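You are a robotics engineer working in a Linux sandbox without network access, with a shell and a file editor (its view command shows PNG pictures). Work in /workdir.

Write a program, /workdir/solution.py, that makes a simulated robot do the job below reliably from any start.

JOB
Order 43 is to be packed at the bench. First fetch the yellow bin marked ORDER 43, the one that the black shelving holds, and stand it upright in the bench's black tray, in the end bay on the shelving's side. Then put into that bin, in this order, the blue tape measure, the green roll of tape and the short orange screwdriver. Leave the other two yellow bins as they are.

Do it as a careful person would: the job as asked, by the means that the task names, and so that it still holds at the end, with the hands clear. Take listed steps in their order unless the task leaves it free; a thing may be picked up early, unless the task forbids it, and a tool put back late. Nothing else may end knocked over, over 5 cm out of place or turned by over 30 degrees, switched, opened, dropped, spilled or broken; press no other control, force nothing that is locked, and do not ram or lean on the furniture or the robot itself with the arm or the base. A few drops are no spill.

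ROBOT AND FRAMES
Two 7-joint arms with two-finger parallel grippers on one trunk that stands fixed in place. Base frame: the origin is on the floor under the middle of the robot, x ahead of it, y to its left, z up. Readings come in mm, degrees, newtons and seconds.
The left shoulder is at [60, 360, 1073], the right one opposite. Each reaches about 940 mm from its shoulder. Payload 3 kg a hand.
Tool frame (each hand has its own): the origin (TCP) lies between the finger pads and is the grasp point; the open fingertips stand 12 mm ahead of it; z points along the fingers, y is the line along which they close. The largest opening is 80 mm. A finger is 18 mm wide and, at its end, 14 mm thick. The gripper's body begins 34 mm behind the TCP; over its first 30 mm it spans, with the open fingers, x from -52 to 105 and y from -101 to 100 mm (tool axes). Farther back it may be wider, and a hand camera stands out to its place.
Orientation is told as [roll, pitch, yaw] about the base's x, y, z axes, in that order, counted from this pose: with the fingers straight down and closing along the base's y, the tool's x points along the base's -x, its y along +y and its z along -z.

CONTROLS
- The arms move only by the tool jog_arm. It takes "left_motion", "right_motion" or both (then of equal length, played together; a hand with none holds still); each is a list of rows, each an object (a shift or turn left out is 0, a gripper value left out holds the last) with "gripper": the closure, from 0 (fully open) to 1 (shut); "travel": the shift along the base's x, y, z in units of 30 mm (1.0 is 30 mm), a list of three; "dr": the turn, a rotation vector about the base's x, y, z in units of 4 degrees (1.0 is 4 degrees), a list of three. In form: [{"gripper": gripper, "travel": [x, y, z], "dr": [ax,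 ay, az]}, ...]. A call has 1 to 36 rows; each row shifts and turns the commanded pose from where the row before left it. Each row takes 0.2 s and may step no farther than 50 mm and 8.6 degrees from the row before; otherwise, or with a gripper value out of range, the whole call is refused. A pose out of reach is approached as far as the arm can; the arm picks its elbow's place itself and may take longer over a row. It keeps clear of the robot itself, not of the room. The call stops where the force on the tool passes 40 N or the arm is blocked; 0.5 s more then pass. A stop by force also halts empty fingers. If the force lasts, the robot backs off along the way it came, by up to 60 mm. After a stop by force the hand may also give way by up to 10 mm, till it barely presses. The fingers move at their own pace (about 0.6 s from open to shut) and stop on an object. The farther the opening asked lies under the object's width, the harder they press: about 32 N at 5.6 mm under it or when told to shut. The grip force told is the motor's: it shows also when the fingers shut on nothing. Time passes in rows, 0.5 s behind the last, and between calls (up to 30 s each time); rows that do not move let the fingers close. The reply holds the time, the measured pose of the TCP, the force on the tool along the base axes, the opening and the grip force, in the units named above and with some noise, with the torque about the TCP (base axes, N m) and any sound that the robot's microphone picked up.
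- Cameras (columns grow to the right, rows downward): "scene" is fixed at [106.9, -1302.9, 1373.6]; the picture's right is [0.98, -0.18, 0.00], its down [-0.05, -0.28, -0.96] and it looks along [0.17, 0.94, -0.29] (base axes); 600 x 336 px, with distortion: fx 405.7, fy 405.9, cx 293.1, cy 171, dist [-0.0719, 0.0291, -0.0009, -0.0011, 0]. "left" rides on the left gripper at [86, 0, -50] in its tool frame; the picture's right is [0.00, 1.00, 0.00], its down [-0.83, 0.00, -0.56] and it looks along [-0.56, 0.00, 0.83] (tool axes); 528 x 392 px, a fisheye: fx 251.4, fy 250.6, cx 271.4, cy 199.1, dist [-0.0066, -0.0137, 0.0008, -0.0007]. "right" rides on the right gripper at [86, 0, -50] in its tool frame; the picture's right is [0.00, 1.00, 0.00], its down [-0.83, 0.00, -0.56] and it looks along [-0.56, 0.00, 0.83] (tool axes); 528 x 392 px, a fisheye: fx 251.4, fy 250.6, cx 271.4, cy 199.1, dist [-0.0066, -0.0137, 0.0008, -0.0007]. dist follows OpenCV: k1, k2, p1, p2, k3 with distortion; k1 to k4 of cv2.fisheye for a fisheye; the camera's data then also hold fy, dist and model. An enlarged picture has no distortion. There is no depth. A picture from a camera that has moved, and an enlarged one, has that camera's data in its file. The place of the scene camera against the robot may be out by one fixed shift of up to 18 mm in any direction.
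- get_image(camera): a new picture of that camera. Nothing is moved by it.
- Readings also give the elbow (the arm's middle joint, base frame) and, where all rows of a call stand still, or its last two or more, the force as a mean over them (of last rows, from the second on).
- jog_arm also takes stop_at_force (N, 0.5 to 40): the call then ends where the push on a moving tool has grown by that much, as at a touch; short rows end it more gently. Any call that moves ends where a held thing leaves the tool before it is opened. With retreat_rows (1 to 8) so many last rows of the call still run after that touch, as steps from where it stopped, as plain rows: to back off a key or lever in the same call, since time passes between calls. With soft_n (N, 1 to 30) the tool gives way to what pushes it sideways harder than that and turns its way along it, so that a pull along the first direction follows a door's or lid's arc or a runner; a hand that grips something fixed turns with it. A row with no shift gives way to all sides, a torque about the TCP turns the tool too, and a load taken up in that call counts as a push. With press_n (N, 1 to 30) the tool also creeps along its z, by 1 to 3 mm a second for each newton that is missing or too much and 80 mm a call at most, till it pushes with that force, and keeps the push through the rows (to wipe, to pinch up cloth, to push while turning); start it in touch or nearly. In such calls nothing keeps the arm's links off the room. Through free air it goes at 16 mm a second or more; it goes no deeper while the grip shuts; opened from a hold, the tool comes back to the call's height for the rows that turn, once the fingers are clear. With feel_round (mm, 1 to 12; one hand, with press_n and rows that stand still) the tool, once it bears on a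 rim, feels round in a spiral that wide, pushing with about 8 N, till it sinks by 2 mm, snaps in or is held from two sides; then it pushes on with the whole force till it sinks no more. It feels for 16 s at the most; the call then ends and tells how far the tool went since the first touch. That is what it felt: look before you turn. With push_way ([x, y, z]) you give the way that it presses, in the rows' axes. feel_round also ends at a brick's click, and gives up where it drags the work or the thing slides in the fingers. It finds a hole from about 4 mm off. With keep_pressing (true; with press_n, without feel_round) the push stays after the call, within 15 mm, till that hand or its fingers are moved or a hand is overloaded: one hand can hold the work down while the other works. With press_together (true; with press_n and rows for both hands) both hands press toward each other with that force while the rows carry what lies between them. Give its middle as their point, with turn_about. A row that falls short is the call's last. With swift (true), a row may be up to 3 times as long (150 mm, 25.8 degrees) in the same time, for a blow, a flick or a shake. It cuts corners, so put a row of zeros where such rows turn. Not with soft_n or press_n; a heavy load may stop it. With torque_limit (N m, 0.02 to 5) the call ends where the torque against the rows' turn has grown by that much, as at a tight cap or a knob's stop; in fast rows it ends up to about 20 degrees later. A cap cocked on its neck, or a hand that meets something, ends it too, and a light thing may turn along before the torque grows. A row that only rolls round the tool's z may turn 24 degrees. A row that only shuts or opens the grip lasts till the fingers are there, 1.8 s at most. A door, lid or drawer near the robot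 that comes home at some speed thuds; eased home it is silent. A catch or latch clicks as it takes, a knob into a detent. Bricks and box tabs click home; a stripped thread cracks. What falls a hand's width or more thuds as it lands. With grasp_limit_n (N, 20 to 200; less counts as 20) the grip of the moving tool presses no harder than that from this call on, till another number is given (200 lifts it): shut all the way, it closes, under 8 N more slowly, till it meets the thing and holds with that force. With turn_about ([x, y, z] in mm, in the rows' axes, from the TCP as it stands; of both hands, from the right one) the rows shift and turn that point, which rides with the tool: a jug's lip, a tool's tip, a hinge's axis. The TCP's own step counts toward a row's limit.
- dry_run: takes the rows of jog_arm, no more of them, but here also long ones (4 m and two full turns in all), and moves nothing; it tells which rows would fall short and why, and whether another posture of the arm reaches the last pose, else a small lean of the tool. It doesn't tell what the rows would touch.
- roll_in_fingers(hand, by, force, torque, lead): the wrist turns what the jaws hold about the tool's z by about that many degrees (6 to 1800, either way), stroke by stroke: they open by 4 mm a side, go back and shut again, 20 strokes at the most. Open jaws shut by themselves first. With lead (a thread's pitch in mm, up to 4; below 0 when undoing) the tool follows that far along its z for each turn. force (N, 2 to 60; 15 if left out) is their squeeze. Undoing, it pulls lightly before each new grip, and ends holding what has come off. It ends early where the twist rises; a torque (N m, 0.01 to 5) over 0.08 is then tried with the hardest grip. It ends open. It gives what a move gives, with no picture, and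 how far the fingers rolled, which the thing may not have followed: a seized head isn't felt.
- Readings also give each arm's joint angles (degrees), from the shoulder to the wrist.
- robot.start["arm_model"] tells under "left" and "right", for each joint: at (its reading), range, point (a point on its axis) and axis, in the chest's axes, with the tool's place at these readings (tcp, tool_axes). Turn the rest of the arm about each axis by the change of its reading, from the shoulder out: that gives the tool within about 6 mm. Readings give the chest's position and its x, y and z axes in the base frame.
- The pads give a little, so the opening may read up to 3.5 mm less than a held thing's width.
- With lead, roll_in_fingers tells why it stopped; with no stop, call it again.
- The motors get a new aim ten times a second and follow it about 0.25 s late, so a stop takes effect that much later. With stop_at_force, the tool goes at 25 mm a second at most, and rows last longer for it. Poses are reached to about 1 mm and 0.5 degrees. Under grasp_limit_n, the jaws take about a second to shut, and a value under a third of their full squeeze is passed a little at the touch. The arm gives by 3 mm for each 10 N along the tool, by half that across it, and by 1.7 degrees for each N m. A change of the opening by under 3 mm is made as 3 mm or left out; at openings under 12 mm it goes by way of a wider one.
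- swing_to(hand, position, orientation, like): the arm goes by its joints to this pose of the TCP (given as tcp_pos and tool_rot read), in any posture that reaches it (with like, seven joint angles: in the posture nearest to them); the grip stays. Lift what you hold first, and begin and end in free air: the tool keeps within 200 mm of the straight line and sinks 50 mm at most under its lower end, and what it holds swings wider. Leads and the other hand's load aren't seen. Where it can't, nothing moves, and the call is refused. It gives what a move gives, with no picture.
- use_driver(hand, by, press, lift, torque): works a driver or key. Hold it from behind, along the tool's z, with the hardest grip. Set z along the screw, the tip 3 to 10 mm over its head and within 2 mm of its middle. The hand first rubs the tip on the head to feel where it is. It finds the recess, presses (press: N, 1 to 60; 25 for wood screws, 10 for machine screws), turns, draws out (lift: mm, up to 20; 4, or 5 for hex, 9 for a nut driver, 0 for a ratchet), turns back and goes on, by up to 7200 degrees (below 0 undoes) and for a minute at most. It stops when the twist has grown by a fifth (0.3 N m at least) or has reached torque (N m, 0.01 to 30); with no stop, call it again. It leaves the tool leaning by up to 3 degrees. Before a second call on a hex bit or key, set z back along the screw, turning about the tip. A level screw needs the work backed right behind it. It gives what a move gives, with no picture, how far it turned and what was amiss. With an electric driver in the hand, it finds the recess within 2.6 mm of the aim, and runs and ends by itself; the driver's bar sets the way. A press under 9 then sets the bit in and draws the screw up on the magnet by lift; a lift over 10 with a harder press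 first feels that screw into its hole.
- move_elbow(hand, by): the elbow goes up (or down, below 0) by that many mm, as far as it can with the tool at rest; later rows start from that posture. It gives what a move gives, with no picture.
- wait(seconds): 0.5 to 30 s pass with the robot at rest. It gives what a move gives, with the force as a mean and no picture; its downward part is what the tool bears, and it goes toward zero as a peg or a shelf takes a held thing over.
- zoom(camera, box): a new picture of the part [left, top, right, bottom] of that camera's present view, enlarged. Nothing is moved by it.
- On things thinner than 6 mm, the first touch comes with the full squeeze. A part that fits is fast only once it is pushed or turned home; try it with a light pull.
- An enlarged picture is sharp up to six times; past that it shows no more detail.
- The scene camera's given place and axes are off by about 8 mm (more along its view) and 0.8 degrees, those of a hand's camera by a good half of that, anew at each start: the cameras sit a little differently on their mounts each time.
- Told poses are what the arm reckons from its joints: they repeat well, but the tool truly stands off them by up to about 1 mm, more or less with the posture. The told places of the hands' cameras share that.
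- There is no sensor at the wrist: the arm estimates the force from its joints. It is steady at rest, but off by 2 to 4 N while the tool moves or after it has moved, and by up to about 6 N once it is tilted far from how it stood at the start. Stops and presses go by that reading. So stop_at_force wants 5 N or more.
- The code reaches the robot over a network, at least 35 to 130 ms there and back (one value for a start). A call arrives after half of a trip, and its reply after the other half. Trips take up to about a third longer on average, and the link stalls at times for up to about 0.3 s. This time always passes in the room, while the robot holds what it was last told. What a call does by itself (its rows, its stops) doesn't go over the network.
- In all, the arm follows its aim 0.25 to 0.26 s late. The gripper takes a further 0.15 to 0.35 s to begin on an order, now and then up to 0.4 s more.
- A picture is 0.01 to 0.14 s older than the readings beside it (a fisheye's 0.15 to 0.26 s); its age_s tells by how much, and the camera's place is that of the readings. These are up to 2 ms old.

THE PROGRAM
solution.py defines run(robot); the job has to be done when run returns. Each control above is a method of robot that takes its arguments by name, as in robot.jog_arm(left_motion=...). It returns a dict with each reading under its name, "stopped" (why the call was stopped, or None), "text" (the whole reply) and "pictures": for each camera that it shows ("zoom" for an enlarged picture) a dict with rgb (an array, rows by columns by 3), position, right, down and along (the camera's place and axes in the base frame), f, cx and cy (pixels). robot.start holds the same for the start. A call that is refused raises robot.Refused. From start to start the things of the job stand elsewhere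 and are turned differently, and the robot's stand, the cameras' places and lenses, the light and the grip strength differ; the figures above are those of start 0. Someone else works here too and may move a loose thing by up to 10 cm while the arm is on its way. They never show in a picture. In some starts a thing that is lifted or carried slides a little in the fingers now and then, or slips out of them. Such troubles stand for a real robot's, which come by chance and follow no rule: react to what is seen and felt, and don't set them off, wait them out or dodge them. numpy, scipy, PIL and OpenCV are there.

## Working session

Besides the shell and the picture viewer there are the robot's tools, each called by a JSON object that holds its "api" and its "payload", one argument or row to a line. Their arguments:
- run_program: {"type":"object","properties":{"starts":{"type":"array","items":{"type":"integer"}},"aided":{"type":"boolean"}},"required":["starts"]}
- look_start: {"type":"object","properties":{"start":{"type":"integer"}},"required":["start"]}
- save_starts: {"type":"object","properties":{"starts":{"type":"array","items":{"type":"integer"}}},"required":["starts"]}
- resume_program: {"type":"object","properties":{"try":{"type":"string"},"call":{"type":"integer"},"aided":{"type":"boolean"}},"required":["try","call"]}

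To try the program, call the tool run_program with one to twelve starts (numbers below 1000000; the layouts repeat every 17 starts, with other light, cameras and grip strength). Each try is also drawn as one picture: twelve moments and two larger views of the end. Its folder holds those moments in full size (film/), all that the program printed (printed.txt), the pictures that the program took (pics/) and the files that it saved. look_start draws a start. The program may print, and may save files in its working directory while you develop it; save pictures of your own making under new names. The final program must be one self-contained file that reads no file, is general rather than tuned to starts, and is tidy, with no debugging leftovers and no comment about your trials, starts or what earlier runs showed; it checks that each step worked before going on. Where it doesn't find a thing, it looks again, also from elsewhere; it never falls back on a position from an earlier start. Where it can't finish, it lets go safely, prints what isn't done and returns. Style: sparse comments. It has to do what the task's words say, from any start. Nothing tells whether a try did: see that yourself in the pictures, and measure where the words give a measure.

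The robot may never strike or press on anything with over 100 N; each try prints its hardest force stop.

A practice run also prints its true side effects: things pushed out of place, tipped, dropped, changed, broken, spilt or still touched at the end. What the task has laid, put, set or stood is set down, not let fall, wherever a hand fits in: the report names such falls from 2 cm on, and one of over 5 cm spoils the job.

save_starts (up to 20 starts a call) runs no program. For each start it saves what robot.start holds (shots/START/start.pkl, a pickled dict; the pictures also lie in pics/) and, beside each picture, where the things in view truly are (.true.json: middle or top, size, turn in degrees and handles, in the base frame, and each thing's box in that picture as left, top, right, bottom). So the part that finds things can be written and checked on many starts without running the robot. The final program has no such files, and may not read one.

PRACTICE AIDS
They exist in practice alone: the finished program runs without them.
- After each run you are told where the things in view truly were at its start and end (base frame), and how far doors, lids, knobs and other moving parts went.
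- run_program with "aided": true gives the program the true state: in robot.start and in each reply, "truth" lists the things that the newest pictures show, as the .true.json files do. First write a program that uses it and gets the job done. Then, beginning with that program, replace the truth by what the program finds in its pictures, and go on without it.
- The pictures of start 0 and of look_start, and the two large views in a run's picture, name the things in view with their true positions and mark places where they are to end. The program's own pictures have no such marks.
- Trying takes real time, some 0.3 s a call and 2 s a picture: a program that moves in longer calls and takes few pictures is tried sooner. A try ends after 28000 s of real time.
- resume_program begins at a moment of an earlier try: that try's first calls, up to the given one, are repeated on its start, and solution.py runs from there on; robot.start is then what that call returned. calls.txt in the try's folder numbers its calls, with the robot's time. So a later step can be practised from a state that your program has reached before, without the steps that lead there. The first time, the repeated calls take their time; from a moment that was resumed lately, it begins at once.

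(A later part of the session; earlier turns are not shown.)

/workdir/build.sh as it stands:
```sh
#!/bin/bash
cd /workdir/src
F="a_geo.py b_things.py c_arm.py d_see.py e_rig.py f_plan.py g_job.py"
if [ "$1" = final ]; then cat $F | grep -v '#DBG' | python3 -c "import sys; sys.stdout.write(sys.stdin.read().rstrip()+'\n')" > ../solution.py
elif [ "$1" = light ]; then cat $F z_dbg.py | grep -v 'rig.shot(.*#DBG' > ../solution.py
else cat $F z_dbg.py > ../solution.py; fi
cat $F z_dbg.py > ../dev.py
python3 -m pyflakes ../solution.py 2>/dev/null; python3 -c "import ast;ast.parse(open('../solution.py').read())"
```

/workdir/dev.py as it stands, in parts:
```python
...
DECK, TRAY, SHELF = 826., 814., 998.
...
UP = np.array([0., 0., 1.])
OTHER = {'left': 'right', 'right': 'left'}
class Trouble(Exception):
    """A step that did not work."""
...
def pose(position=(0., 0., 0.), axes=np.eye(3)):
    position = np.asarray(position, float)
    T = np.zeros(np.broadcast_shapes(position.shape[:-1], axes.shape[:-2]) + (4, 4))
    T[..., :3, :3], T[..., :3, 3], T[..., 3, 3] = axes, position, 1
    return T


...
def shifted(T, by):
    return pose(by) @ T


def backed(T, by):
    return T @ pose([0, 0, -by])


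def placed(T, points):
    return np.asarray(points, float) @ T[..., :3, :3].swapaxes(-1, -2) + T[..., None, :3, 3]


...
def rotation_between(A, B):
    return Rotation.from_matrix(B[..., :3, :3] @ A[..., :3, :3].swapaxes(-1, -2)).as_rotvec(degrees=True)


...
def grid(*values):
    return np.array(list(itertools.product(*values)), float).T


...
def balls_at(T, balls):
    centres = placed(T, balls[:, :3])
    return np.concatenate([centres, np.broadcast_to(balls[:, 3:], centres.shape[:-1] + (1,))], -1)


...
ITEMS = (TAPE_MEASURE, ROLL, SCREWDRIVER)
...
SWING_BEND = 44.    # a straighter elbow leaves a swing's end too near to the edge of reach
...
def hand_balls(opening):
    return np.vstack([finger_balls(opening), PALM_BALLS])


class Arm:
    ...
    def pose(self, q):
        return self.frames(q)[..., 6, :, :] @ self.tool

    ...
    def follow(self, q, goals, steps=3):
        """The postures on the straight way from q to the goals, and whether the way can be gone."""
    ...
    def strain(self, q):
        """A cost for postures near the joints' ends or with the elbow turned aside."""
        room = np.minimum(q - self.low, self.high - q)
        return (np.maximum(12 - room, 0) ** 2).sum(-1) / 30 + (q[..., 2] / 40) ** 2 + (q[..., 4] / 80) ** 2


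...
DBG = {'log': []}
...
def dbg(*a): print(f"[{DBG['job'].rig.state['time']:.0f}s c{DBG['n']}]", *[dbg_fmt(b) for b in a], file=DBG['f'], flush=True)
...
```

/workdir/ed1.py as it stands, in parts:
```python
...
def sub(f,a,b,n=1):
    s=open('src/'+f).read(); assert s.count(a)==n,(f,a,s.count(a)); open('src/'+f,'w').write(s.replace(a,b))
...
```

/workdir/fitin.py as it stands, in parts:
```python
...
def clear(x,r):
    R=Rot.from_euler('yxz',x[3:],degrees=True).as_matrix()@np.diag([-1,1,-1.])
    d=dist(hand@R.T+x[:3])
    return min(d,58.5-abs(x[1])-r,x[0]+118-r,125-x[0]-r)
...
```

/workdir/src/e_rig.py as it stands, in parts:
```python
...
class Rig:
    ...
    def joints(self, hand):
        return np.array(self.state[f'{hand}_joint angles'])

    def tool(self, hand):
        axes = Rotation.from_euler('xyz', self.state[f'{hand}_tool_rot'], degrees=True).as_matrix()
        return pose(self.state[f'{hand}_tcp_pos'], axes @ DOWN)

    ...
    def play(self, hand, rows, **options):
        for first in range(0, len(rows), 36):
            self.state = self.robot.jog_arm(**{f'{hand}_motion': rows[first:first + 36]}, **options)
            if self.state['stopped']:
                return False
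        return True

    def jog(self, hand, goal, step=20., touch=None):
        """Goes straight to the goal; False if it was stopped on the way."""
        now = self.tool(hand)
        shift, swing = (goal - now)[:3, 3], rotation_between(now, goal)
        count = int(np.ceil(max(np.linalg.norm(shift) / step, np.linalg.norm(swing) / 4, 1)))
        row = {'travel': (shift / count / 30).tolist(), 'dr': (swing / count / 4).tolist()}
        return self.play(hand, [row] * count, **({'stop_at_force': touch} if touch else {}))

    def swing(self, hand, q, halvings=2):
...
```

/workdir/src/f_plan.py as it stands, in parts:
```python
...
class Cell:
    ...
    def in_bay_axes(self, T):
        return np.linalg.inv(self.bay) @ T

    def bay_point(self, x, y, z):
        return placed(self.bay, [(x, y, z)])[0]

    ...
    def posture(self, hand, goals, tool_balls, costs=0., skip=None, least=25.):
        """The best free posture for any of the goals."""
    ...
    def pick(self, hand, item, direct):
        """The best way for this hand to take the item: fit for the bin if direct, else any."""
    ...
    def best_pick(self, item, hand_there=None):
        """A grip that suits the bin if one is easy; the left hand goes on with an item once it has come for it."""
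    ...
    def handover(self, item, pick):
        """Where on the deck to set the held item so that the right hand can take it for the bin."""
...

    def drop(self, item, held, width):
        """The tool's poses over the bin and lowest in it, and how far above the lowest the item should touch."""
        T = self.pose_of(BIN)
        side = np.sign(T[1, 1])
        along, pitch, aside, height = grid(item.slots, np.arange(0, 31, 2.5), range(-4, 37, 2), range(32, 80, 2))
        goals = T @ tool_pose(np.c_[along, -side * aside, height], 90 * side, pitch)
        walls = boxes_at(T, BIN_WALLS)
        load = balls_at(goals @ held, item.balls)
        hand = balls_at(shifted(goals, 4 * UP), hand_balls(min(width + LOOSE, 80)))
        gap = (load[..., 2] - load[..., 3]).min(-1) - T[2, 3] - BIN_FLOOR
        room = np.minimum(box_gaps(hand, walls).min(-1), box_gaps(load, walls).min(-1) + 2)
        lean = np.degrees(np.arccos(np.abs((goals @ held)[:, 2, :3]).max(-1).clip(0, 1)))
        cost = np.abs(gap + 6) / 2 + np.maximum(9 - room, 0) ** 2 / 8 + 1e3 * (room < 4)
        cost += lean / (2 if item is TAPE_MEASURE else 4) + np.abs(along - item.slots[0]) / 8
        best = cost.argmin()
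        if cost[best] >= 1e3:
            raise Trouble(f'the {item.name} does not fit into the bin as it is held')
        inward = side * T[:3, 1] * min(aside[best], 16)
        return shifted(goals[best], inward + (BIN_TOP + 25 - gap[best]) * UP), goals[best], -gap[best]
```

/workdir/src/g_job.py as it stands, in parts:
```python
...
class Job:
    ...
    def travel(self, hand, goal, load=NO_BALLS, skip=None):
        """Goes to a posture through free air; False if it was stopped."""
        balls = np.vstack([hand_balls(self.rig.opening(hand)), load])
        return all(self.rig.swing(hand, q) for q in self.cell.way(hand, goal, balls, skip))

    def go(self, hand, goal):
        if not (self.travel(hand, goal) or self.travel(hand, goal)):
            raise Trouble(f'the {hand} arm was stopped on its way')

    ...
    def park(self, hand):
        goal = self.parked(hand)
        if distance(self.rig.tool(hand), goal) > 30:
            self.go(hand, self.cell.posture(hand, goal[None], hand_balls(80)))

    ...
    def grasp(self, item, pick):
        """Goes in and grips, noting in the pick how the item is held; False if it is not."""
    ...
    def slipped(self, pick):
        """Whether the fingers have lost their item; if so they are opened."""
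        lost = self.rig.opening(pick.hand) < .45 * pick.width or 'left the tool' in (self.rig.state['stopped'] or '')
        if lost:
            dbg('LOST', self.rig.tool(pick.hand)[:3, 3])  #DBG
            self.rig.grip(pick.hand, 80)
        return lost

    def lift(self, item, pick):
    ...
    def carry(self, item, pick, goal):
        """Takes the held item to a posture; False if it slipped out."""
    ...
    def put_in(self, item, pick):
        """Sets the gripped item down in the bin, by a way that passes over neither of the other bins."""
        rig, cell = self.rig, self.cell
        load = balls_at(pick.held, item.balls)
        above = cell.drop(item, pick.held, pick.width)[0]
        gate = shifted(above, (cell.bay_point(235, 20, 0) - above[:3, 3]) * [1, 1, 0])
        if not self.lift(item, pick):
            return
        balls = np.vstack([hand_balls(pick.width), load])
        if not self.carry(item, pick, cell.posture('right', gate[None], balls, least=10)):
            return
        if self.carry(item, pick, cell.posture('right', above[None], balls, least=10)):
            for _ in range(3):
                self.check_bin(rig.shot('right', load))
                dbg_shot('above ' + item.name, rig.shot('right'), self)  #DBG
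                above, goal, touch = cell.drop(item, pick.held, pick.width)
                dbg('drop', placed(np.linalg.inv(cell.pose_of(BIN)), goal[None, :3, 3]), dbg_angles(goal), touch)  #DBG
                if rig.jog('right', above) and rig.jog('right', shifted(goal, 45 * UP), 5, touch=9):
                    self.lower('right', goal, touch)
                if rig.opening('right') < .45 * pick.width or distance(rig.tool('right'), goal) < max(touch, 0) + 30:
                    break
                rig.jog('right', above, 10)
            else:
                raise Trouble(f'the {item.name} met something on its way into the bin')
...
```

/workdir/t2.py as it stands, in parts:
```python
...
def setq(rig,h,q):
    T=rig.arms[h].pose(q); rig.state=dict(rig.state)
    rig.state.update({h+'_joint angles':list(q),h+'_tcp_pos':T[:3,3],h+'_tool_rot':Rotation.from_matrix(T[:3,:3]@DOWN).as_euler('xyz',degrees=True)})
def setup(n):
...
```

```bash
cd /workdir; cat src/d_see.py src/z_dbg.py; cat ev.sh; cat reg.py; cat t2.py
```

```text
# ---------------------------------------------------------------- seeing

# hue from, hue to, the same where the picture is overexposed, least saturation in shade and in light, least chroma
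COLOURS = {'yellow': (32, 66, 66, .62, .2, 16), 'blue': (216, 248, 248, .38, .18, 15),
           'green': (85, 165, 165, .35, .2, 14), 'orange': (6, 30, 46, .55, .3, 35)}


def camera_frame(picture):
    return pose(picture['position'], np.column_stack([picture[axis] for axis in ('right', 'down', 'along')]))


def mount_pose(error):
    return pose(error[:3], Rotation.from_rotvec(error[3:6], degrees=True).as_matrix())


def to_pixels(picture, points):
    """Projects points that are given in the camera's axes."""
    x, y, z = np.moveaxis(points, -1, 0)
    if picture.get('model') == 'fisheye':
        aside = np.hypot(x, y) + 1e-9
        angle = np.arctan2(aside, z)
        scale = angle * np.polyval([*picture['dist'][::-1], 1], angle ** 2) / aside
    else:
        scale = 1 / np.maximum(z, 1e-6)
    return picture['cx'] + picture['f'] * x * scale, picture['cy'] + picture.get('fy', picture['f']) * y * scale


def white_balance(rgb):
    """The gains that make the picture's bright, nearly grey parts grey, and brighten a dark camera."""
    pixels = rgb.reshape(-1, 3) + 1.
    grey = pixels[(pixels.max(1) < 245) & (pixels.min(1) > .72 * pixels.max(1))]
    bright = grey[grey.sum(1) >= np.percentile(grey.sum(1), 85)]
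    white = np.median(bright / bright.sum(1, keepdims=True), 0)
    return white.max() / white * np.clip(190 / np.percentile(pixels.max(1), 95), 1, 1.6)


def colour_mask(rgb, colour):
    first, last, last_bright, shade, light, chroma = COLOURS[colour]
    smooth = cv2.GaussianBlur(rgb.astype(np.float32), (0, 0), .7)
    hue, saturation, value = cv2.split(cv2.cvtColor(smooth, cv2.COLOR_RGB2HSV))
    last = np.interp(value, [240, 252], [last, last_bright])
    least = np.interp(value, [100, 190, 245], [shade, .6 * shade + .4 * light, light])
    inside = np.uint8((hue > first) & (hue < last) & (saturation > least) & (saturation * value > chroma))
    square = np.ones((5, 5), np.uint8)
    half_covered = value > .5 * cv2.dilate(value * inside, square)
    return cv2.erode(inside, square) | (inside & half_covered)


class View:
    """One colour of a picture, as a small pinhole camera aimed at a ball of space would see it."""

    def __init__(self, shot, colour, centre, radius, size):
        self.shot, self.size = shot, size
        to_eye = np.linalg.inv(shot.eye())
        towards = placed(to_eye, [centre])[0]
        self.aim = pose(axes=Rotation.align_vectors([towards], [UP])[0].as_matrix())
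        self.f = size / 2 * np.linalg.norm(towards) / radius
        across = (np.arange(size) - (size - 1) / 2) / self.f
        rays = np.dstack([*np.meshgrid(across, across), np.ones((size, size))]) @ self.aim[:3, :3].T
        self.rays = rays / np.linalg.norm(rays, axis=2, keepdims=True)
        u, v = np.float32(to_pixels(shot.picture, self.rays))
        mask = shot.mask(colour)
        shrink = shot.picture['f'] / self.f
        if shrink > 1.5:
            mask = cv2.GaussianBlur(mask, (0, 0), .4 * shrink)
        self.mask = cv2.remap(mask, u, v, cv2.INTER_LINEAR)
        self.open = (u > 1) & (v > 1) & (u < mask.shape[1] - 2) & (v < mask.shape[0] - 2) & (self.rays[..., 2] > .5)
        for *place, bulk in balls_at(to_eye @ shot.tool, shot.in_front):
            self.open &= self.rays @ place < np.sqrt(max(np.dot(place, place) - (bulk + 3) ** 2, 0))

    def eye(self, mount=None):
        return self.shot.eye(mount) @ self.aim

    def draw(self, things, mount=None):
        """Paints (pose, pieces) from far to near."""
        to_eye = np.linalg.inv(self.eye(mount))
        pieces = [(placed(to_eye @ T, points), coloured) for T, parts in things for points, coloured in parts]
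        canvas = np.zeros((2 * self.size, 2 * self.size), np.uint8)
        for points, coloured in sorted(pieces, key=lambda part: -part[0][0] @ part[0][0]):
            pixels = 2 * self.f * points[1:, :2] / np.maximum(points[1:, 2:], 10) + self.size - .5
            cv2.fillConvexPoly(canvas, cv2.convexHull(np.int32(np.round(pixels * 16))), 255 * coloured, shift=4)
        return cv2.resize(canvas, self.mask.shape, interpolation=cv2.INTER_AREA).astype(np.float32) / 255

    def misfit(self, things, blur, mount=None):
        wrong = cv2.GaussianBlur((self.draw(things, mount) - self.mask) * self.open, (0, 0), blur)
        stride = max(1, int(blur))
        return wrong[::stride, ::stride].ravel()

    def overlap(self, things, beside=(), mount=None):
        """The areas that drawing and picture share, that they cover together nearby, and of the whole drawing."""
        whole = self.draw(things, mount)
        free = self.open * (1 - self.draw(beside, mount))
        drawn = whole * free
        near = cv2.dilate(drawn, np.ones((self.size // 12,) * 2, np.uint8)) * free
        return np.array([np.minimum(drawn, self.mask).sum(), np.maximum(drawn, self.mask * near).sum(), whole.sum()])

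    def slide(self, T, pieces, rest_of_mask, blur):
        """The level shift that lays the drawn thing best on the picture, and how well."""
        drawn = cv2.GaussianBlur(self.draw([(T, pieces)]), (0, 0), blur)
        seen = np.float32(self.open)
        gain = (2 * cv2.filter2D(rest_of_mask, -1, drawn, borderType=cv2.BORDER_CONSTANT)
                - cv2.filter2D(.75 * seen - .75, -1, drawn ** 2, borderType=cv2.BORDER_CONSTANT) - (drawn ** 2).sum())
        _, best, _, peak = cv2.minMaxLoc(gain)
        eye = self.eye()
        local = placed(np.linalg.inv(eye), T[None, :3, 3])[0]
        ray = eye[:3, :3] @ (local / local[2] + np.r_[np.subtract(peak, self.size // 2) / self.f, 0])
        return eye[:3, 3] + ray * (T[2, 3] - eye[2, 3]) / min(ray[2], -1e-3) - T[:3, 3], best


class Shot:
    """A picture of a hand's camera; mount is that camera's error of place and aim."""

    def __init__(self, picture, tool, opening, mount, load=NO_BALLS):
        self.picture, self.tool, self.mount = picture, tool, mount
        self.in_front = np.vstack([finger_balls(opening), beads((0, -84, -54), (0, 84, -54), 22), load + [0, 0, 0, 6]])
        self.masks = {}

    def mask(self, colour):
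        if colour not in self.masks:
            self.masks[colour] = colour_mask(self.picture['rgb'], colour).astype(np.float32)
        return self.masks[colour]

    def eye(self, mount=None):
        return camera_frame(self.picture) @ mount_pose(self.mount if mount is None else mount)

    def sample(self, image, points):
        local = placed(np.linalg.inv(self.eye()), points)
        u, v = np.float32(to_pixels(self.picture, local))
        return cv2.remap(image, u, v, cv2.INTER_LINEAR) * (local[..., 2] > .45 * np.linalg.norm(local, axis=-1))

    def patches(self, colour, frame, xs, ys, height):
        """Where the colour shows on a level plane, the largest patch first."""
        points = placed(frame, np.dstack([*np.meshgrid(xs, ys), np.full((len(ys), len(xs)), height)]))
        found = self.sample(self.mask(colour), points)
        count, labels = cv2.connectedComponents(cv2.dilate(np.uint8(found > .3), np.ones((13, 13), np.uint8)))
        weights = sorted((found * (labels == label) for label in range(1, count)), key=np.sum, reverse=True)
        return [np.tensordot(weight, points) / weight.sum() for weight in weights if weight.sum() > 4]


def descend(misfit, x, steps, blurs, stiffness=0., rounds=3):
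    """Robust Gauss-Newton on blurred differences, from coarse to fine; stiffness holds x near where it began."""
    x, steps = np.array(x, float), np.array(steps, float)
    first = x.copy()
    for blur in blurs:
        for _ in range(rounds):
            wrong = misfit(x, blur)
            nudges = np.diag(steps * blur / 2)
            J = np.array([misfit(x + nudge, blur) - misfit(x - nudge, blur) for nudge in nudges]) / blur
            weighted = J / np.sqrt(1 + (wrong / .15) ** 2)
            normal = weighted @ J.T
            hold = np.diag(np.broadcast_to(stiffness, x.shape) * steps ** 2)
            step = np.linalg.solve(normal + hold + 1e-3 * np.diag(np.diag(normal)) + 1e-6 * np.eye(len(x)),
                                   weighted @ wrong + hold @ ((x - first) / steps))
            x -= steps * np.clip(step, -3 * blur, 3 * blur)
            if np.abs(step).max() < .1 * blur:
                break
    return x


def agreement(views, things, beside=(), mount=None):
    shared, together, whole = sum(view.overlap(things, beside, mount) for view in views)
    return shared / max(together, .4 * whole, 1)


def spot_at(x, floor):
    return pose((x[0], x[1], floor), turn(x[2]))


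def locate(thing, shot, place, floor, spread, yaws=range(0, 360, 15), beside=()):
    """How the thing lies within spread of the place: its spot, the index of its rest, and the fit from 0 to 1."""
    size, middle = (240, floor + 75) if thing.colour == 'yellow' else (128, floor + thing.rests[0][0][2, 3])
    reach, step = thing.radius + spread, 2.7 * thing.radius / size

    def drawn(x, rest):
        return spot_at(x, floor) @ thing.rests[rest][0], thing.pieces

    def refined(view, x, rest):
        x = descend(lambda x, blur: view.misfit([*beside, drawn(x, rest)], blur),
                    x, (step, step, 90 * step / thing.radius), (6, 3, 1.5), (0, 0, 1e-4))
        return np.abs(view.misfit([*beside, drawn(x, rest)], 1)).sum(), rest, x

    wide = View(shot, thing.colour, (*place[:2], middle), reach, size)
    blur = size * thing.radius / reach / 40
    target = cv2.GaussianBlur(wide.mask * wide.open * (1 - wide.draw(beside)), (0, 0), blur)
    guesses = []
    for rest, yaw in itertools.product(range(len(thing.rests)), yaws):
        x = np.r_[place[:2], yaw]
        for _ in range(2):
            shift, gain = wide.slide(*drawn(x, rest), target, blur)
            x[:2] = np.clip(x[:2] + shift[:2], place[:2] - reach, place[:2] + reach)
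        guesses.append((gain, rest, x))
    guesses.sort(key=lambda guess: -guess[0])

    view, results = View(shot, thing.colour, (*guesses[0][2][:2], middle), 1.35 * thing.radius, size), []
    while guesses and len(results) < 6:
        _, rest, x = guesses[0]
        results.append(refined(view, x, rest))
        alike = 180 if thing is ROLL and rest == 0 else np.ptp(yaws) / 7
        guesses = [guess for guess in guesses if guess[1] != rest or abs(wrapped(guess[2][2] - x[2])) > alike]
    _, rest, x = min(results, key=lambda result: result[0])
    for _ in range(4):
        view, before = View(shot, thing.colour, (*x[:2], middle), 1.35 * thing.radius, size), x
        x = refined(view, x, rest)[2]
        if np.abs(x - before)[:2].max() < 1:
            break
    return spot_at(x, floor), rest, agreement([view], [drawn(x, rest)], beside)


def calibrate(shots, bins, bins_known):
    """The camera's mount error, and the poses of the standing bins, from pictures of them."""
    middle = np.mean(bins, 0)[:3, 3] + 70 * UP
    views = [View(shot, 'yellow', middle, 290, 320) for shot in shots]

    def scene(x):
        moves = np.zeros((len(bins), 3)) if bins_known else x[6:].reshape(-1, 3)
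        return [(T @ spot_at(move, 0), BIN.pieces) for T, move in zip(bins, moves)]

    free = 0 if bins_known else len(bins)
    x = descend(lambda x, blur: np.concatenate([view.misfit(scene(x), blur, x[:6]) for view in views]),
                np.zeros(6 + 3 * free), [1.5] * 3 + [.25] * 3 + [1.5, 1.5, .6] * free, (6, 3, 1.5, 1),
                [.05] * 3 + [8] * 3 + [0] * 3 * free)
    return x[:6], [T for T, _ in scene(x)], agreement(views, scene(x), mount=x[:6])




import pickle, time
np.set_printoptions(precision=1, suppress=True, linewidth=220)
DBG = {'log': []}
TRUE_NAMES = {'bin': 'parts bin', 'tape measure': 'tape measure', 'roll of tape': 'insulating tape', 'screwdriver': 'stubby screwdriver'}
def dbg_fmt(a):
    if isinstance(a, (float, np.floating)): return f'{a:.2f}'
    if isinstance(a, (list, tuple)): return '(' + ' '.join(dbg_fmt(b) for b in a) + ')'
    return str(a)
def dbg(*a): print(f"[{DBG['job'].rig.state['time']:.0f}s c{DBG['n']}]", *[dbg_fmt(b) for b in a], file=DBG['f'], flush=True)
def dbg_angles(T): return Rotation.from_matrix(T[:3, :3] @ DOWN).as_euler('yxz', degrees=True)[[2, 0, 1]]
def dbg_start(job):
    DBG.update(job=job, n=0, truth={}, log=[], t0=time.process_time(), f=open('dbg.txt', 'w'))
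    robot = job.rig.robot
    class Spy:
        Refused = robot.Refused; start = robot.start
        def __getattr__(self, name):
            def call(**kw):
                DBG['n'] += 1
                try: r = getattr(robot, name)(**kw)
                except robot.Refused as e:
                    dbg('REFUSED', name, str(e)[:200]); raise
                extra = [l for l in r['text'].split('\n') if not l.startswith(('time', 'left_', 'right_', 'chest', 'picture', 'truth', 'left joints allow', 'right joints allow', 'stops so far', 'hardest press')) and l.strip()]
                if name not in ('zoom', 'get_image', 'wait') and (r['stopped'] or extra): dbg('>>', name, ' | '.join(extra).replace('the commanded pose now lies on the row'+chr(39)+'s line, as far along as the tool got','').replace('the force on the tool changed by as much as was asked','TOUCH')[:130] if extra else r['stopped'])
                DBG['last'] = r.get('truth')
                for t in r.get('truth') or []:
                    if t['name'] in TRUE_NAMES.values() and not (t['name'] == 'parts bin' and abs(t['yaw'] + 90) < 5 and t['centre'][1] > -150):
                        DBG['truth'][t['name']] = (DBG['n'], t)
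                return r
            return call
    job.rig.robot = Spy()
def dbg_true(name):
    n, t = DBG['truth'].get(TRUE_NAMES[name], (None, None))
    return t if n == DBG['n'] else None
def dbg_shot(tag, shot, job, extra=None):
    pic = dict(shot.picture); pic['rgb'] = cv2.imencode('.png', np.uint8(np.round(pic['rgb'])))[1]
    hand = min(OTHER, key=lambda h: distance(job.rig.tool(h), shot.tool))
    DBG['log'].append(dict(tag=tag, n=DBG['n'], pic=pic, tool=shot.tool, in_front=shot.in_front, mount=shot.mount, truth=DBG.get('last'), hand=hand,
                           bay=job.cell.bay, bins=job.cell.other_bins, extra=extra, opening=job.rig.opening(hand), lying={k.name: v for k, v in job.cell.lying.items()}))
    name = 'bin' if tag.startswith('bin_') else tag.partition(' ')[2]
    t = dbg_true(name) if name in TRUE_NAMES and not tag.startswith('seen') else None
    if t: dbg(' ', tag, 'true', t['centre'], t['yaw'], 'tilt', t.get('tilt'), 'foot', t['foot_top_z'][0], 'in tool', placed(np.linalg.inv(shot.tool), [t['centre']])[0], 'w', job.rig.opening(hand))
def dbg_seen(thing, shot, spot, rest, fit, job):
    dbg_shot('seen ' + thing.name, shot, job, (spot, rest, fit))
    t = dbg_true(thing.name)
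    err = '' if not t else f"err {spot[:2, 3] - t['centre'][:2]} {wrapped(heading(spot) - t['yaw'] - 90 * (thing is BIN)) * (thing is not ROLL):.1f} tilt {t.get('tilt')}"
    dbg('seen', thing.name, spot[:3, 3], f'{heading(spot):.1f}', 'rest', rest, 'fit', fit, err)
def dbg_end():
    dbg('cpu', time.process_time() - DBG['t0'])
    pickle.dump(DBG['log'], open('log.pkl', 'wb'))

def dbg_extra(job):
    if not EXTRA and job.cell.bay[0, 3] < 460: return
    global BIN_IN_BAY
    keep = BIN_IN_BAY
    BIN_IN_BAY = pose((-28, 10, TRAY), turn(181)); dbg('EXTRA displace')
    if job.take_bin(): job.set_bin()
    BIN_IN_BAY = keep; job.find_bin(); dbg('EXTRA in bay', job.bin_in_bay()); job.stand_bin()
EXTRA = False
#!/bin/bash
for d in "$@"; do echo "== $d"; grep -hE 'LOST|lost|failed|>>|REFUSED|missing \([a-z]|err \[ *-?[0-9]{2}|err \[.* -?[0-9]{2}\.[0-9]*\]|handover' $d/dbg.txt | grep -v TOUCH | sed 's/; the commanded.*//' | cut -c1-150; done
# regression of item and bin fits on logged shots: python3 reg.py module runs...
import sys,importlib,glob,pickle,cv2,numpy as np
from multiprocessing import Pool
M=importlib.import_module(sys.argv[1])
def one(d):
    cv2.setNumThreads(1); run=d.split('/')[1]; out=[]
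    n=int(run.split('start')[1]); 
    try: st=pickle.load(open(f'shots/{n}/start.pkl','rb'))
    except FileNotFoundError: st=None
    for e in pickle.load(open(d,'rb')):
        if not e['tag'].startswith('seen'): continue
        it=[i for i in (*M.ITEMS,M.BIN) if e['tag']=='seen '+i.name][0]
        t=[t for t in e['truth'] or [] if t['name']==M.TRUE_NAMES[it.name] and not (it is M.BIN and abs(t['yaw']+90)<5 and t['centre'][1]>-150)]
        if not t: continue
        t=t[0]; rgb=cv2.imdecode(e['pic']['rgb'],1)
        if int(run[:3])<21: rgb=np.minimum(rgb*M.white_balance(st['pictures'][e['hand']]['rgb']),255)
        sh=M.Shot(dict(e['pic'],rgb=rgb),e['tool'],e['opening'],e['mount']); sh.in_front=e['in_front']
        cell=M.Cell(None); cell.bay=e['bay']; c=np.array(t['centre'])
        if it is M.BIN:
            if e['n']%3: continue
            f=[M.locate(it,sh,c+[40,-30,0],e['extra'][0][2,3],170,beside=[(T,M.BIN.pieces) for T in e['bins']])]
        else:
            pl=sh.patches(it.colour,cell.bay,np.arange(-160,560,3),np.arange(-130,680,3),M.DECK+25)
            f=[M.locate(it,sh,p,cell.floor_under(p),30) for p in pl[:4]]
        s,r,fit=max(f,key=lambda r:r[2],default=(M.pose(),0,0))
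        yaw=M.wrapped(M.heading(s)-t['yaw']-90*(it is M.BIN))*(it is not M.ROLL)
        out.append((it.name,run,e['n'],np.linalg.norm(s[:2,3]-c[:2]),abs(yaw),fit,r,np.linalg.norm(sh.eye()[:3,3]-c),t['tilt']))
    return out
R=sum(Pool(2).map(one,sorted(sum((glob.glob(f'runs/{p}*/log.pkl') for p in sys.argv[2:]),[]))),[])
for it in (*M.ITEMS,M.BIN):
    a=np.array([r[3:6] for r in R if r[0]==it.name]); print(it.name,len(a),'err',np.percentile(a[:,0],[50,90,99]),'yaw',np.percentile(a[:,1],[50,90,99]),'fit',np.percentile(a[:,2]*100,[0,5,50]))
for r in R:
    if r[3]>7 or r[4]>8 or r[5]<.5: print('  ',r[:3],np.round(r[3:],2).tolist())
from t1 import *
import sys
def setq(rig,h,q):
    T=rig.arms[h].pose(q); rig.state=dict(rig.state)
    rig.state.update({h+'_joint angles':list(q),h+'_tcp_pos':T[:3,3],h+'_tool_rot':Rotation.from_matrix(T[:3,:3]@DOWN).as_euler('xyz',degrees=True)})
def setup(n):
    job=Job(Fake(n)); rig,cell=job.rig,job.cell; T=truth(n); bay=np.array(T['right tray bay']['top'])*[1,1,0]
    cell.bay=pose(bay); cell.other_bins=[pose(bay+(-14,172,TRAY)),pose(bay+(-13,339,TRAY))]
    job.trace=[]; rig.swing=lambda h,q:(setq(rig,h,q),job.trace.append(rig.tool(h)[2,3]),True)[2]
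    for h in OTHER: setq(rig,h,cell.posture(h,job.parked(h)[None],hand_balls(80)))
    cell.lying[BIN]=cell.bay@BIN_IN_BAY,0
    for it in ITEMS:
        t=T[TRUE_NAMES[it.name]]; cell.lying[it]=spot_at((*t['centre'][:2],t['yaw']),DECK),0
    return job
def plan(job,it):
    rig,cell=job.rig,job.cell; o=''
    for k in range(3):
        p=cell.best_pick(it); o+=f" [{p.hand[0]} {'D' if p.direct else 'relay'} {p.cost:.1f} {dbg_angles(p.grasp).round().astype(int).tolist()} w{p.width:.0f} sk{wrapped(heading(p.grasp@p.held)-heading(cell.pose_of(it))):.0f}]"
        job.park(OTHER[p.hand]); job.go(p.hand,p.hover); setq(rig,p.hand,rig.arms[p.hand].follow(p.hover[None],shifted(backed(p.grasp,15),25*UP)[None])[0][0,-1]); job.trace.clear(); load=balls_at(p.held,it.balls)
        if p.direct:
            del cell.lying[it]; above,goal,touch=cell.drop(it,p.held,p.width)
            balls=np.vstack([hand_balls(p.width),load]); gate = shifted(above, (cell.bay_point(235, 20, 0) - above[:3, 3]) * [1, 1, 0])
            path=np.array([shifted(goal,45*UP)*(1-k)+above*k for k in np.linspace(0,1,20)]); o+=f" room {box_gaps(balls_at(path,balls),boxes_at(cell.pose_of(BIN),BIN_WALLS)).min():.0f} c{(goal@p.held)[2,3]-TRAY:.0f}"
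            for via in (gate,above): job.travel('right',cell.posture('right',via[None],balls,least=10),load)
            return o+f" z{max(job.trace):.0f} drop {placed(np.linalg.inv(cell.pose_of(BIN)), goal[None, :3, 3])[0]} p{dbg_angles(goal)[1]:.0f} t{touch:.0f}"
        g,hover,spot=cell.handover(it,p); rest=cell.lying.pop(it)[1]; job.travel(p.hand,hover,load); cell.lying[it]=spot,rest
        o+=f" z{max(job.trace):.0f} ->{(spot[:2,3]-cell.bay[:2,3]).round()}"
    return o+' NOT DIRECT'
if __name__=='__main__':
  for n in map(int,sys.argv[1:]):
    job=setup(n)
    for it in ITEMS:
        t=time.time()
        try: o=plan(job,it)
        except Trouble as e: o=' TROUBLE '+str(e); job.cell.lying.pop(it,None)
        print(n,it.name[:4],o,f'{time.time()-t:.1f}s',flush=True)
```

```bash
cd /workdir; cp -r src src_v3; cat ed1.py | head -20; cat > ed8.py <<'EOF'
from ed1 import sub
sub('e_rig.py', '''    def jog(self, hand, goal, step=20., touch=None):
        """Goes straight to the goal; False if it was stopped on the way."""
        now = self.tool(hand)
        shift, swing = (goal - now)[:3, 3], rotation_between(now, goal)
        count = int(np.ceil(max(np.linalg.norm(shift) / step, np.linalg.norm(swing) / 4, 1)))
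        row = {'travel': (shift / count / 30).tolist(), 'dr': (swing / count / 4).tolist()}
        return self.play(hand, [row] * count, **({'stop_at_force': touch} if touch else {}))
''', '''    def jog(self, hand, goals, step=20., touch=None):
        """Goes straight to the goal, or to several in turn; False if it was stopped on the way."""
        stations, rows = [self.tool(hand), *np.reshape(goals, (-1, 4, 4))], []
        for now, goal in zip(stations, stations[1:]):
            shift, swing = (goal - now)[:3, 3], rotation_between(now, goal)
            count = int(np.ceil(max(np.linalg.norm(shift) / step, np.linalg.norm(swing) / 4, 1)))
            rows += [{'travel': (shift / count / 30).tolist(), 'dr': (swing / count / 4).tolist()}] * count
        return self.play(hand, rows, **({'stop_at_force': touch} if touch else {}))
''')
sub('f_plan.py', '''    def drop(self, item, held, width):''', '''    def gate(self, above, tool_balls):
        """A low posture behind the tray with the hand turned as over the bin, and the pose to rise to from there."""
        arm = self.rig.arms['right']
        rise = shifted(above, (self.bay_point(225, 20, 0) - above[:3, 3]) * [1, 1, 0])
        x, y, under = grid((225, 250, 275), (20, 60, 100), (0, 30, 60, 90))
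        gates = shifted(above, placed(self.bay, np.c_[x, y, above[2, 3] - under]) - above[:3, 3])
        over_tray = arm.follow(self.posture('right', above[None], tool_balls, least=10)[None], rise[None])[0][:, -1]
        way, good = arm.follow(over_tray.repeat(len(gates), 0), gates)
        room = np.min(self.room('right', way, tool_balls), (0, 2))
        cost = np.maximum(35 - room, 0) / 4 + arm.strain(way[:, -1]) - under / 15
        cost[~good | (room < 10) | (way[:, -1, 3] < SWING_BEND)] = np.inf
        if np.isinf(cost.min()):
            raise Trouble('no free way to the bin')
        return way[cost.argmin(), -1], rise

    def drop(self, item, held, width):''')
sub('g_job.py', '''        gate = shifted(above, (cell.bay_point(235, 20, 0) - above[:3, 3]) * [1, 1, 0])
        if not self.lift(item, pick):
            return
        balls = np.vstack([hand_balls(pick.width), load])
        if not self.carry(item, pick, cell.posture('right', gate[None], balls, least=10)):
            return
        if self.carry(item, pick, cell.posture('right', above[None], balls, least=10)):
''', '''        if not self.lift(item, pick):
            return
        gate, rise = cell.gate(above, np.vstack([hand_balls(pick.width), load]))
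        dbg('gate', cell.in_bay_axes(rig.arms['right'].pose(gate))[:3, 3], gate)  #DBG
        if not self.carry(item, pick, gate):
            return
        rig.jog('right', [rise, above], 30)
        dbg('above', rig.joints('right'))  #DBG
        if not self.slipped(pick):
''')
EOF
python3 ed8.py; ./build.sh light
cat > t21.py <<'EOF'
from t2 import *
def plan(job,it):
    rig,cell=job.rig,job.cell; o=''
    for k in range(3):
        p=cell.best_pick(it); o+=f" [{p.hand[0]} {'D' if p.direct else 'relay'}]"
        job.park(OTHER[p.hand]); job.go(p.hand,p.hover); setq(rig,p.hand,rig.arms[p.hand].follow(p.hover[None],shifted(backed(p.grasp,15),25*UP)[None])[0][0,-1]); job.trace.clear(); load=balls_at(p.held,it.balls)
        z0=p.grasp[2,3]; arm=rig.arms[p.hand]
        def top(goal,balls):
            w=np.vstack([rig.joints(p.hand),cell.way(p.hand,goal,balls)]); d=np.vstack([np.linspace(a,b,12) for a,b in zip(w,w[1:])]); b=balls_at(arm.pose(d),load); return (b[...,2]-b[...,3]).min(-1).max()-DECK, len(w)-1
        balls=np.vstack([hand_balls(p.width),load])
        if p.direct:
            del cell.lying[it]; above,goal,touch=cell.drop(it,p.held,p.width)
            gate,rise=cell.gate(above,balls); G=cell.in_bay_axes(arm.pose(gate))
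            o+=f" gate {G[:2,3].round()} under {above[2,3]-G[2,3]:.0f} room {np.min(cell.room('right',gate,balls)):.0f} top %.0f legs %d"%top(gate,balls)+f" q {gate.round().astype(int).tolist()}"
            job.travel('right',gate,load); return o
        g,hover,spot=cell.handover(it,p); rest=cell.lying.pop(it)[1]; o+=" top %.0f legs %d"%top(hover,balls); job.travel(p.hand,hover,load); cell.lying[it]=spot,rest
    return o+' NOT DIRECT'
if __name__=='__main__':
  for n in map(int,sys.argv[1:]):
    job=setup(n)
    for it in ITEMS:
        try: o=plan(job,it)
        except Trouble as e: o=' TROUBLE '+str(e); job.cell.lying.pop(it,None)
        print(n,it.name[:4],o,flush=True)
EOF
export OMP_NUM_THREADS=1 OPENBLAS_NUM_THREADS=1; python3 t21.py 0 1 2 3 4 5 6 7 > o1.txt & python3 t21.py 8 9 10 11 12 13 14 15 16 > o2.txt; wait; cat o1.txt o2.txt
```

```text
import re
def sub(f,a,b,n=1):
    s=open('src/'+f).read(); assert s.count(a)==n,(f,a,s.count(a)); open('src/'+f,'w').write(s.replace(a,b))
if __name__=='__main__':
  sub('d_see.py',"'blue': (205, 245, 245, .38, .18, 14)","'blue': (216, 248, 248, .38, .18, 15)")
  sub('d_see.py','''def colour_mask(rgb, colour):''','''def white_balance(rgb):
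    """The gains that make the picture's bright, nearly grey parts grey."""
    pixels = rgb.reshape(-1, 3) + 1.
    grey = pixels[(pixels.max(1) < 245) & (pixels.min(1) > .72 * pixels.max(1))]
    bright = grey[grey.sum(1) >= np.percentile(grey.sum(1), 85)]
    white = np.median(bright / bright.sum(1, keepdims=True), 0)
    return white.max() / white


def colour_mask(rgb, colour):''')
  sub('e_rig.py','''        self.mounts = {hand: np.zeros(6) for hand in OTHER}
''','''        self.gains = {hand: white_balance(robot.start['pictures'][hand]['rgb']) for hand in OTHER}
        self.mounts = {hand: np.zeros(6) for hand in OTHER}
''')
  sub('e_rig.py','''        return Shot(picture,''','''        picture = dict(picture, rgb=np.minimum(picture['rgb'] * self.gains[hand], 255))
0 tape  [r relay] top 78 legs 1 [r D] gate [275. 100.] under 90 room 53 top 54 legs 3 q [21, 44, -2, 74, -14, 68, -65]
0 roll  [r D] gate [275. 100.] under 90 room 49 top 54 legs 2 q [21, 48, -1, 72, -19, 69, -61]
0 scre  [l relay] top 89 legs 1 [r D] gate [275. 100.] under 90 room 52 top 54 legs 3 q [22, 50, -1, 69, -24, 73, -59]
1 tape  [r relay] top 69 legs 4 [r D] gate [275. 100.] under 90 room 50 top 75 legs 4 q [22, 45, -2, 71, -18, 72, -62]
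1 roll  [r D] gate [275. 100.] under 90 room 50 top 57 legs 3 q [21, 47, -1, 72, -19, 70, -61]
1 scre  [r D] gate [275. 100.] under 90 room 52 top 54 legs 3 q [22, 50, -1, 69, -24, 73, -59]
2 tape  [r D] gate [275. 100.] under 90 room 47 top 54 legs 2 q [56, 42, -50, 97, 31, 59, -94]
2 roll  [l relay] top 89 legs 1 [r D] gate [275. 100.] under 90 room 49 top 54 legs 2 q [17, 35, 1, 94, -23, 60, -59]
2 scre  [r relay] top 85 legs 1 [r D] gate [275. 100.] under 90 room 53 top 55 legs 2 q [18, 35, 1, 91, -27, 65, -57]
3 tape  [r D] gate [275. 100.] under 90 room 53 top 79 legs 3 q [57, 44, -49, 93, 14, 61, -82]
3 roll  [r D] gate [275. 100.] under 90 room 50 top 54 legs 1 q [17, 35, 1, 93, -23, 60, -59]
3 scre  [l relay] top 78 legs 1 [r D] gate [275. 100.] under 90 room 53 top 55 legs 2 q [18, 35, 1, 91, -27, 65, -57]
4 tape  [r D] gate [275. 100.] under 90 room 53 top 54 legs 1 q [18, 32, 0, 93, -21, 63, -61]
4 roll  [r D] gate [275. 100.] under 90 room 49 top 54 legs 2 q [17, 35, 1, 93, -23, 60, -59]
4 scre  [l relay] top 89 legs 1 [r D] gate [275. 100.] under 90 room 52 top 54 legs 2 q [15, 32, 2, 95, -18, 59, -63]
5 tape  [r D] gate [275. 100.] under 90 room 53 top 100 legs 4 q [18, 32, 0, 93, -21, 63, -61]
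5 roll  [l relay] top 78 legs 4 [r D] gate [275. 100.] under 90 room 49 top 79 legs 3 q [17, 35, 1, 93, -23, 60, -59]
5 scre  [r D] gate [275. 100.] under 90 room 52 top 54 legs 1 q [16, 33, 2, 94, -20, 60, -61]
6 tape  [r D] gate [275. 100.] under 90 room 53 top 54 legs 1 q [18, 32, 0, 93, -22, 63, -61]
6 roll  [r D] gate [275. 100.] under 90 room 49 top 54 legs 2 q [17, 35, 1, 93, -23, 60, -59]
6 scre  [r D] gate [275. 100.] under 90 room 52 top 54 legs 2 q [16, 33, 2, 94, -20, 60, -61]
7 tape  [r D] gate [275. 100.] under 90 room 53 top 54 legs 1 q [22, 45, -2, 71, -18, 72, -62]
7 roll  [r D] gate [275. 100.] under 90 room 50 top 54 legs 1 q [21, 47, -1, 72, -19, 69, -61]
7 scre  [r relay] top 78 legs 5 [r D] gate [275. 100.] under 90 room 52 top 54 legs 1 q [19, 43, 0, 75, -13, 66, -65]
8 tape  [r D] gate [275. 100.] under 90 room 53 top 54 legs 3 q [57, 43, -50, 94, 20, 60, -86]
8 roll  [r D] gate [275. 100.] under 90 room 50 top 54 legs 2 q [17, 35, 1, 93, -23, 60, -59]
8 scre  [r relay] top 58 legs 1 [r D] gate [275. 100.] under 90 room 52 top 54 legs 3 q [18, 37, 1, 91, -27, 63, -56]
9 tape  [r relay] top 85 legs 1 [r D] gate [275. 100.] under 90 room 53 top 79 legs 2 q [57, 44, -49, 93, 14, 61, -82]
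9 roll  [r D] gate [275. 100.] under 90 room 50 top 80 legs 2 q [17, 35, 1, 93, -23, 60, -59]
9 scre  [l relay] top 69 legs 1 [r D] gate [275. 100.] under 90 room 52 top 54 legs 3 q [18, 37, 1, 91, -27, 63, -56]
10 tape  [r D] gate [275. 100.] under 90 room 53 top 80 legs 2 q [57, 43, -50, 95, 20, 60, -86]
10 roll  [r D] gate [275. 100.] under 90 room 50 top 54 legs 2 q [17, 35, 1, 93, -23, 60, -59]
10 scre  [r relay] top 58 legs 1 [r D] gate [275. 100.] under 90 room 53 top 54 legs 1 q [18, 35, 1, 91, -27, 65, -57]
11 tape  [r D] gate [275. 100.] under 90 room 50 top 54 legs 3 q [56, 42, -50, 96, 25, 59, -90]
11 roll  [r D] gate [275. 100.] under 90 room 50 top 54 legs 1 q [17, 35, 1, 93, -23, 60, -59]
11 scre  [l relay] top 78 legs 1 [r D] gate [275. 100.] under 90 room 52 top 54 legs 1 q [18, 36, 1, 91, -27, 64, -56]
12 tape  [r relay] top 99 legs 4 [r D] gate [275. 100.] under 90 room 50 top 80 legs 4 q [56, 42, -50, 96, 25, 59, -90]
12 roll  [r D] gate [275. 100.] under 90 room 50 top 54 legs 2 q [17, 35, 1, 93, -23, 60, -59]
12 scre  [r D] gate [275. 100.] under 90 room 53 top 54 legs 1 q [18, 35, 1, 91, -27, 65, -57]
13 tape  [r D] gate [275. 100.] under 90 room 50 top 80 legs 3 q [21, 33, -2, 92, -10, 59, -65]
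13 roll  [l relay] top 89 legs 1 [r D] gate [275. 100.] under 90 room 49 top 54 legs 2 q [22, 38, 0, 88, -21, 63, -57]
13 scre  [l relay] top 77 legs 5 [r D] gate [275. 100.] under 90 room 53 top 54 legs 1 q [23, 39, 0, 85, -24, 68, -55]
14 tape  [r D] gate [275. 100.] under 90 room 53 top 80 legs 3 q [16, 31, 0, 95, -17, 60, -64]
14 roll  [r D] gate [275. 100.] under 90 room 49 top 79 legs 4 q [17, 35, 1, 93, -23, 60, -59]
14 scre  [r D] gate [275. 100.] under 90 room 53 top 55 legs 2 q [18, 35, 1, 91, -27, 65, -57]
15 tape  [r D] gate [275. 100.] under 90 room 53 top 54 legs 1 q [18, 32, 0, 93, -22, 63, -61]
15 roll  [r D] gate [275. 100.] under 90 room 50 top 54 legs 1 q [17, 35, 1, 93, -23, 60, -59]
15 scre  [r relay] top 78 legs 1 [r D] gate [275. 100.] under 90 room 52 top 54 legs 1 q [18, 36, 1, 91, -27, 64, -56]
16 tape  [r relay] top 90 legs 1 [r D] gate [275. 100.] under 90 room 53 top 54 legs 3 q [21, 44, -2, 74, -14, 68, -65]
16 roll  [l relay] top 85 legs 1 [r D] gate [275. 100.] under 90 room 49 top 54 legs 2 q [21, 47, -1, 72, -19, 69, -61]
16 scre  [r relay] top 78 legs 1 [r D] gate [275. 100.] under 90 room 53 top 54 legs 1 q [22, 49, -1, 68, -23, 74, -59]
```

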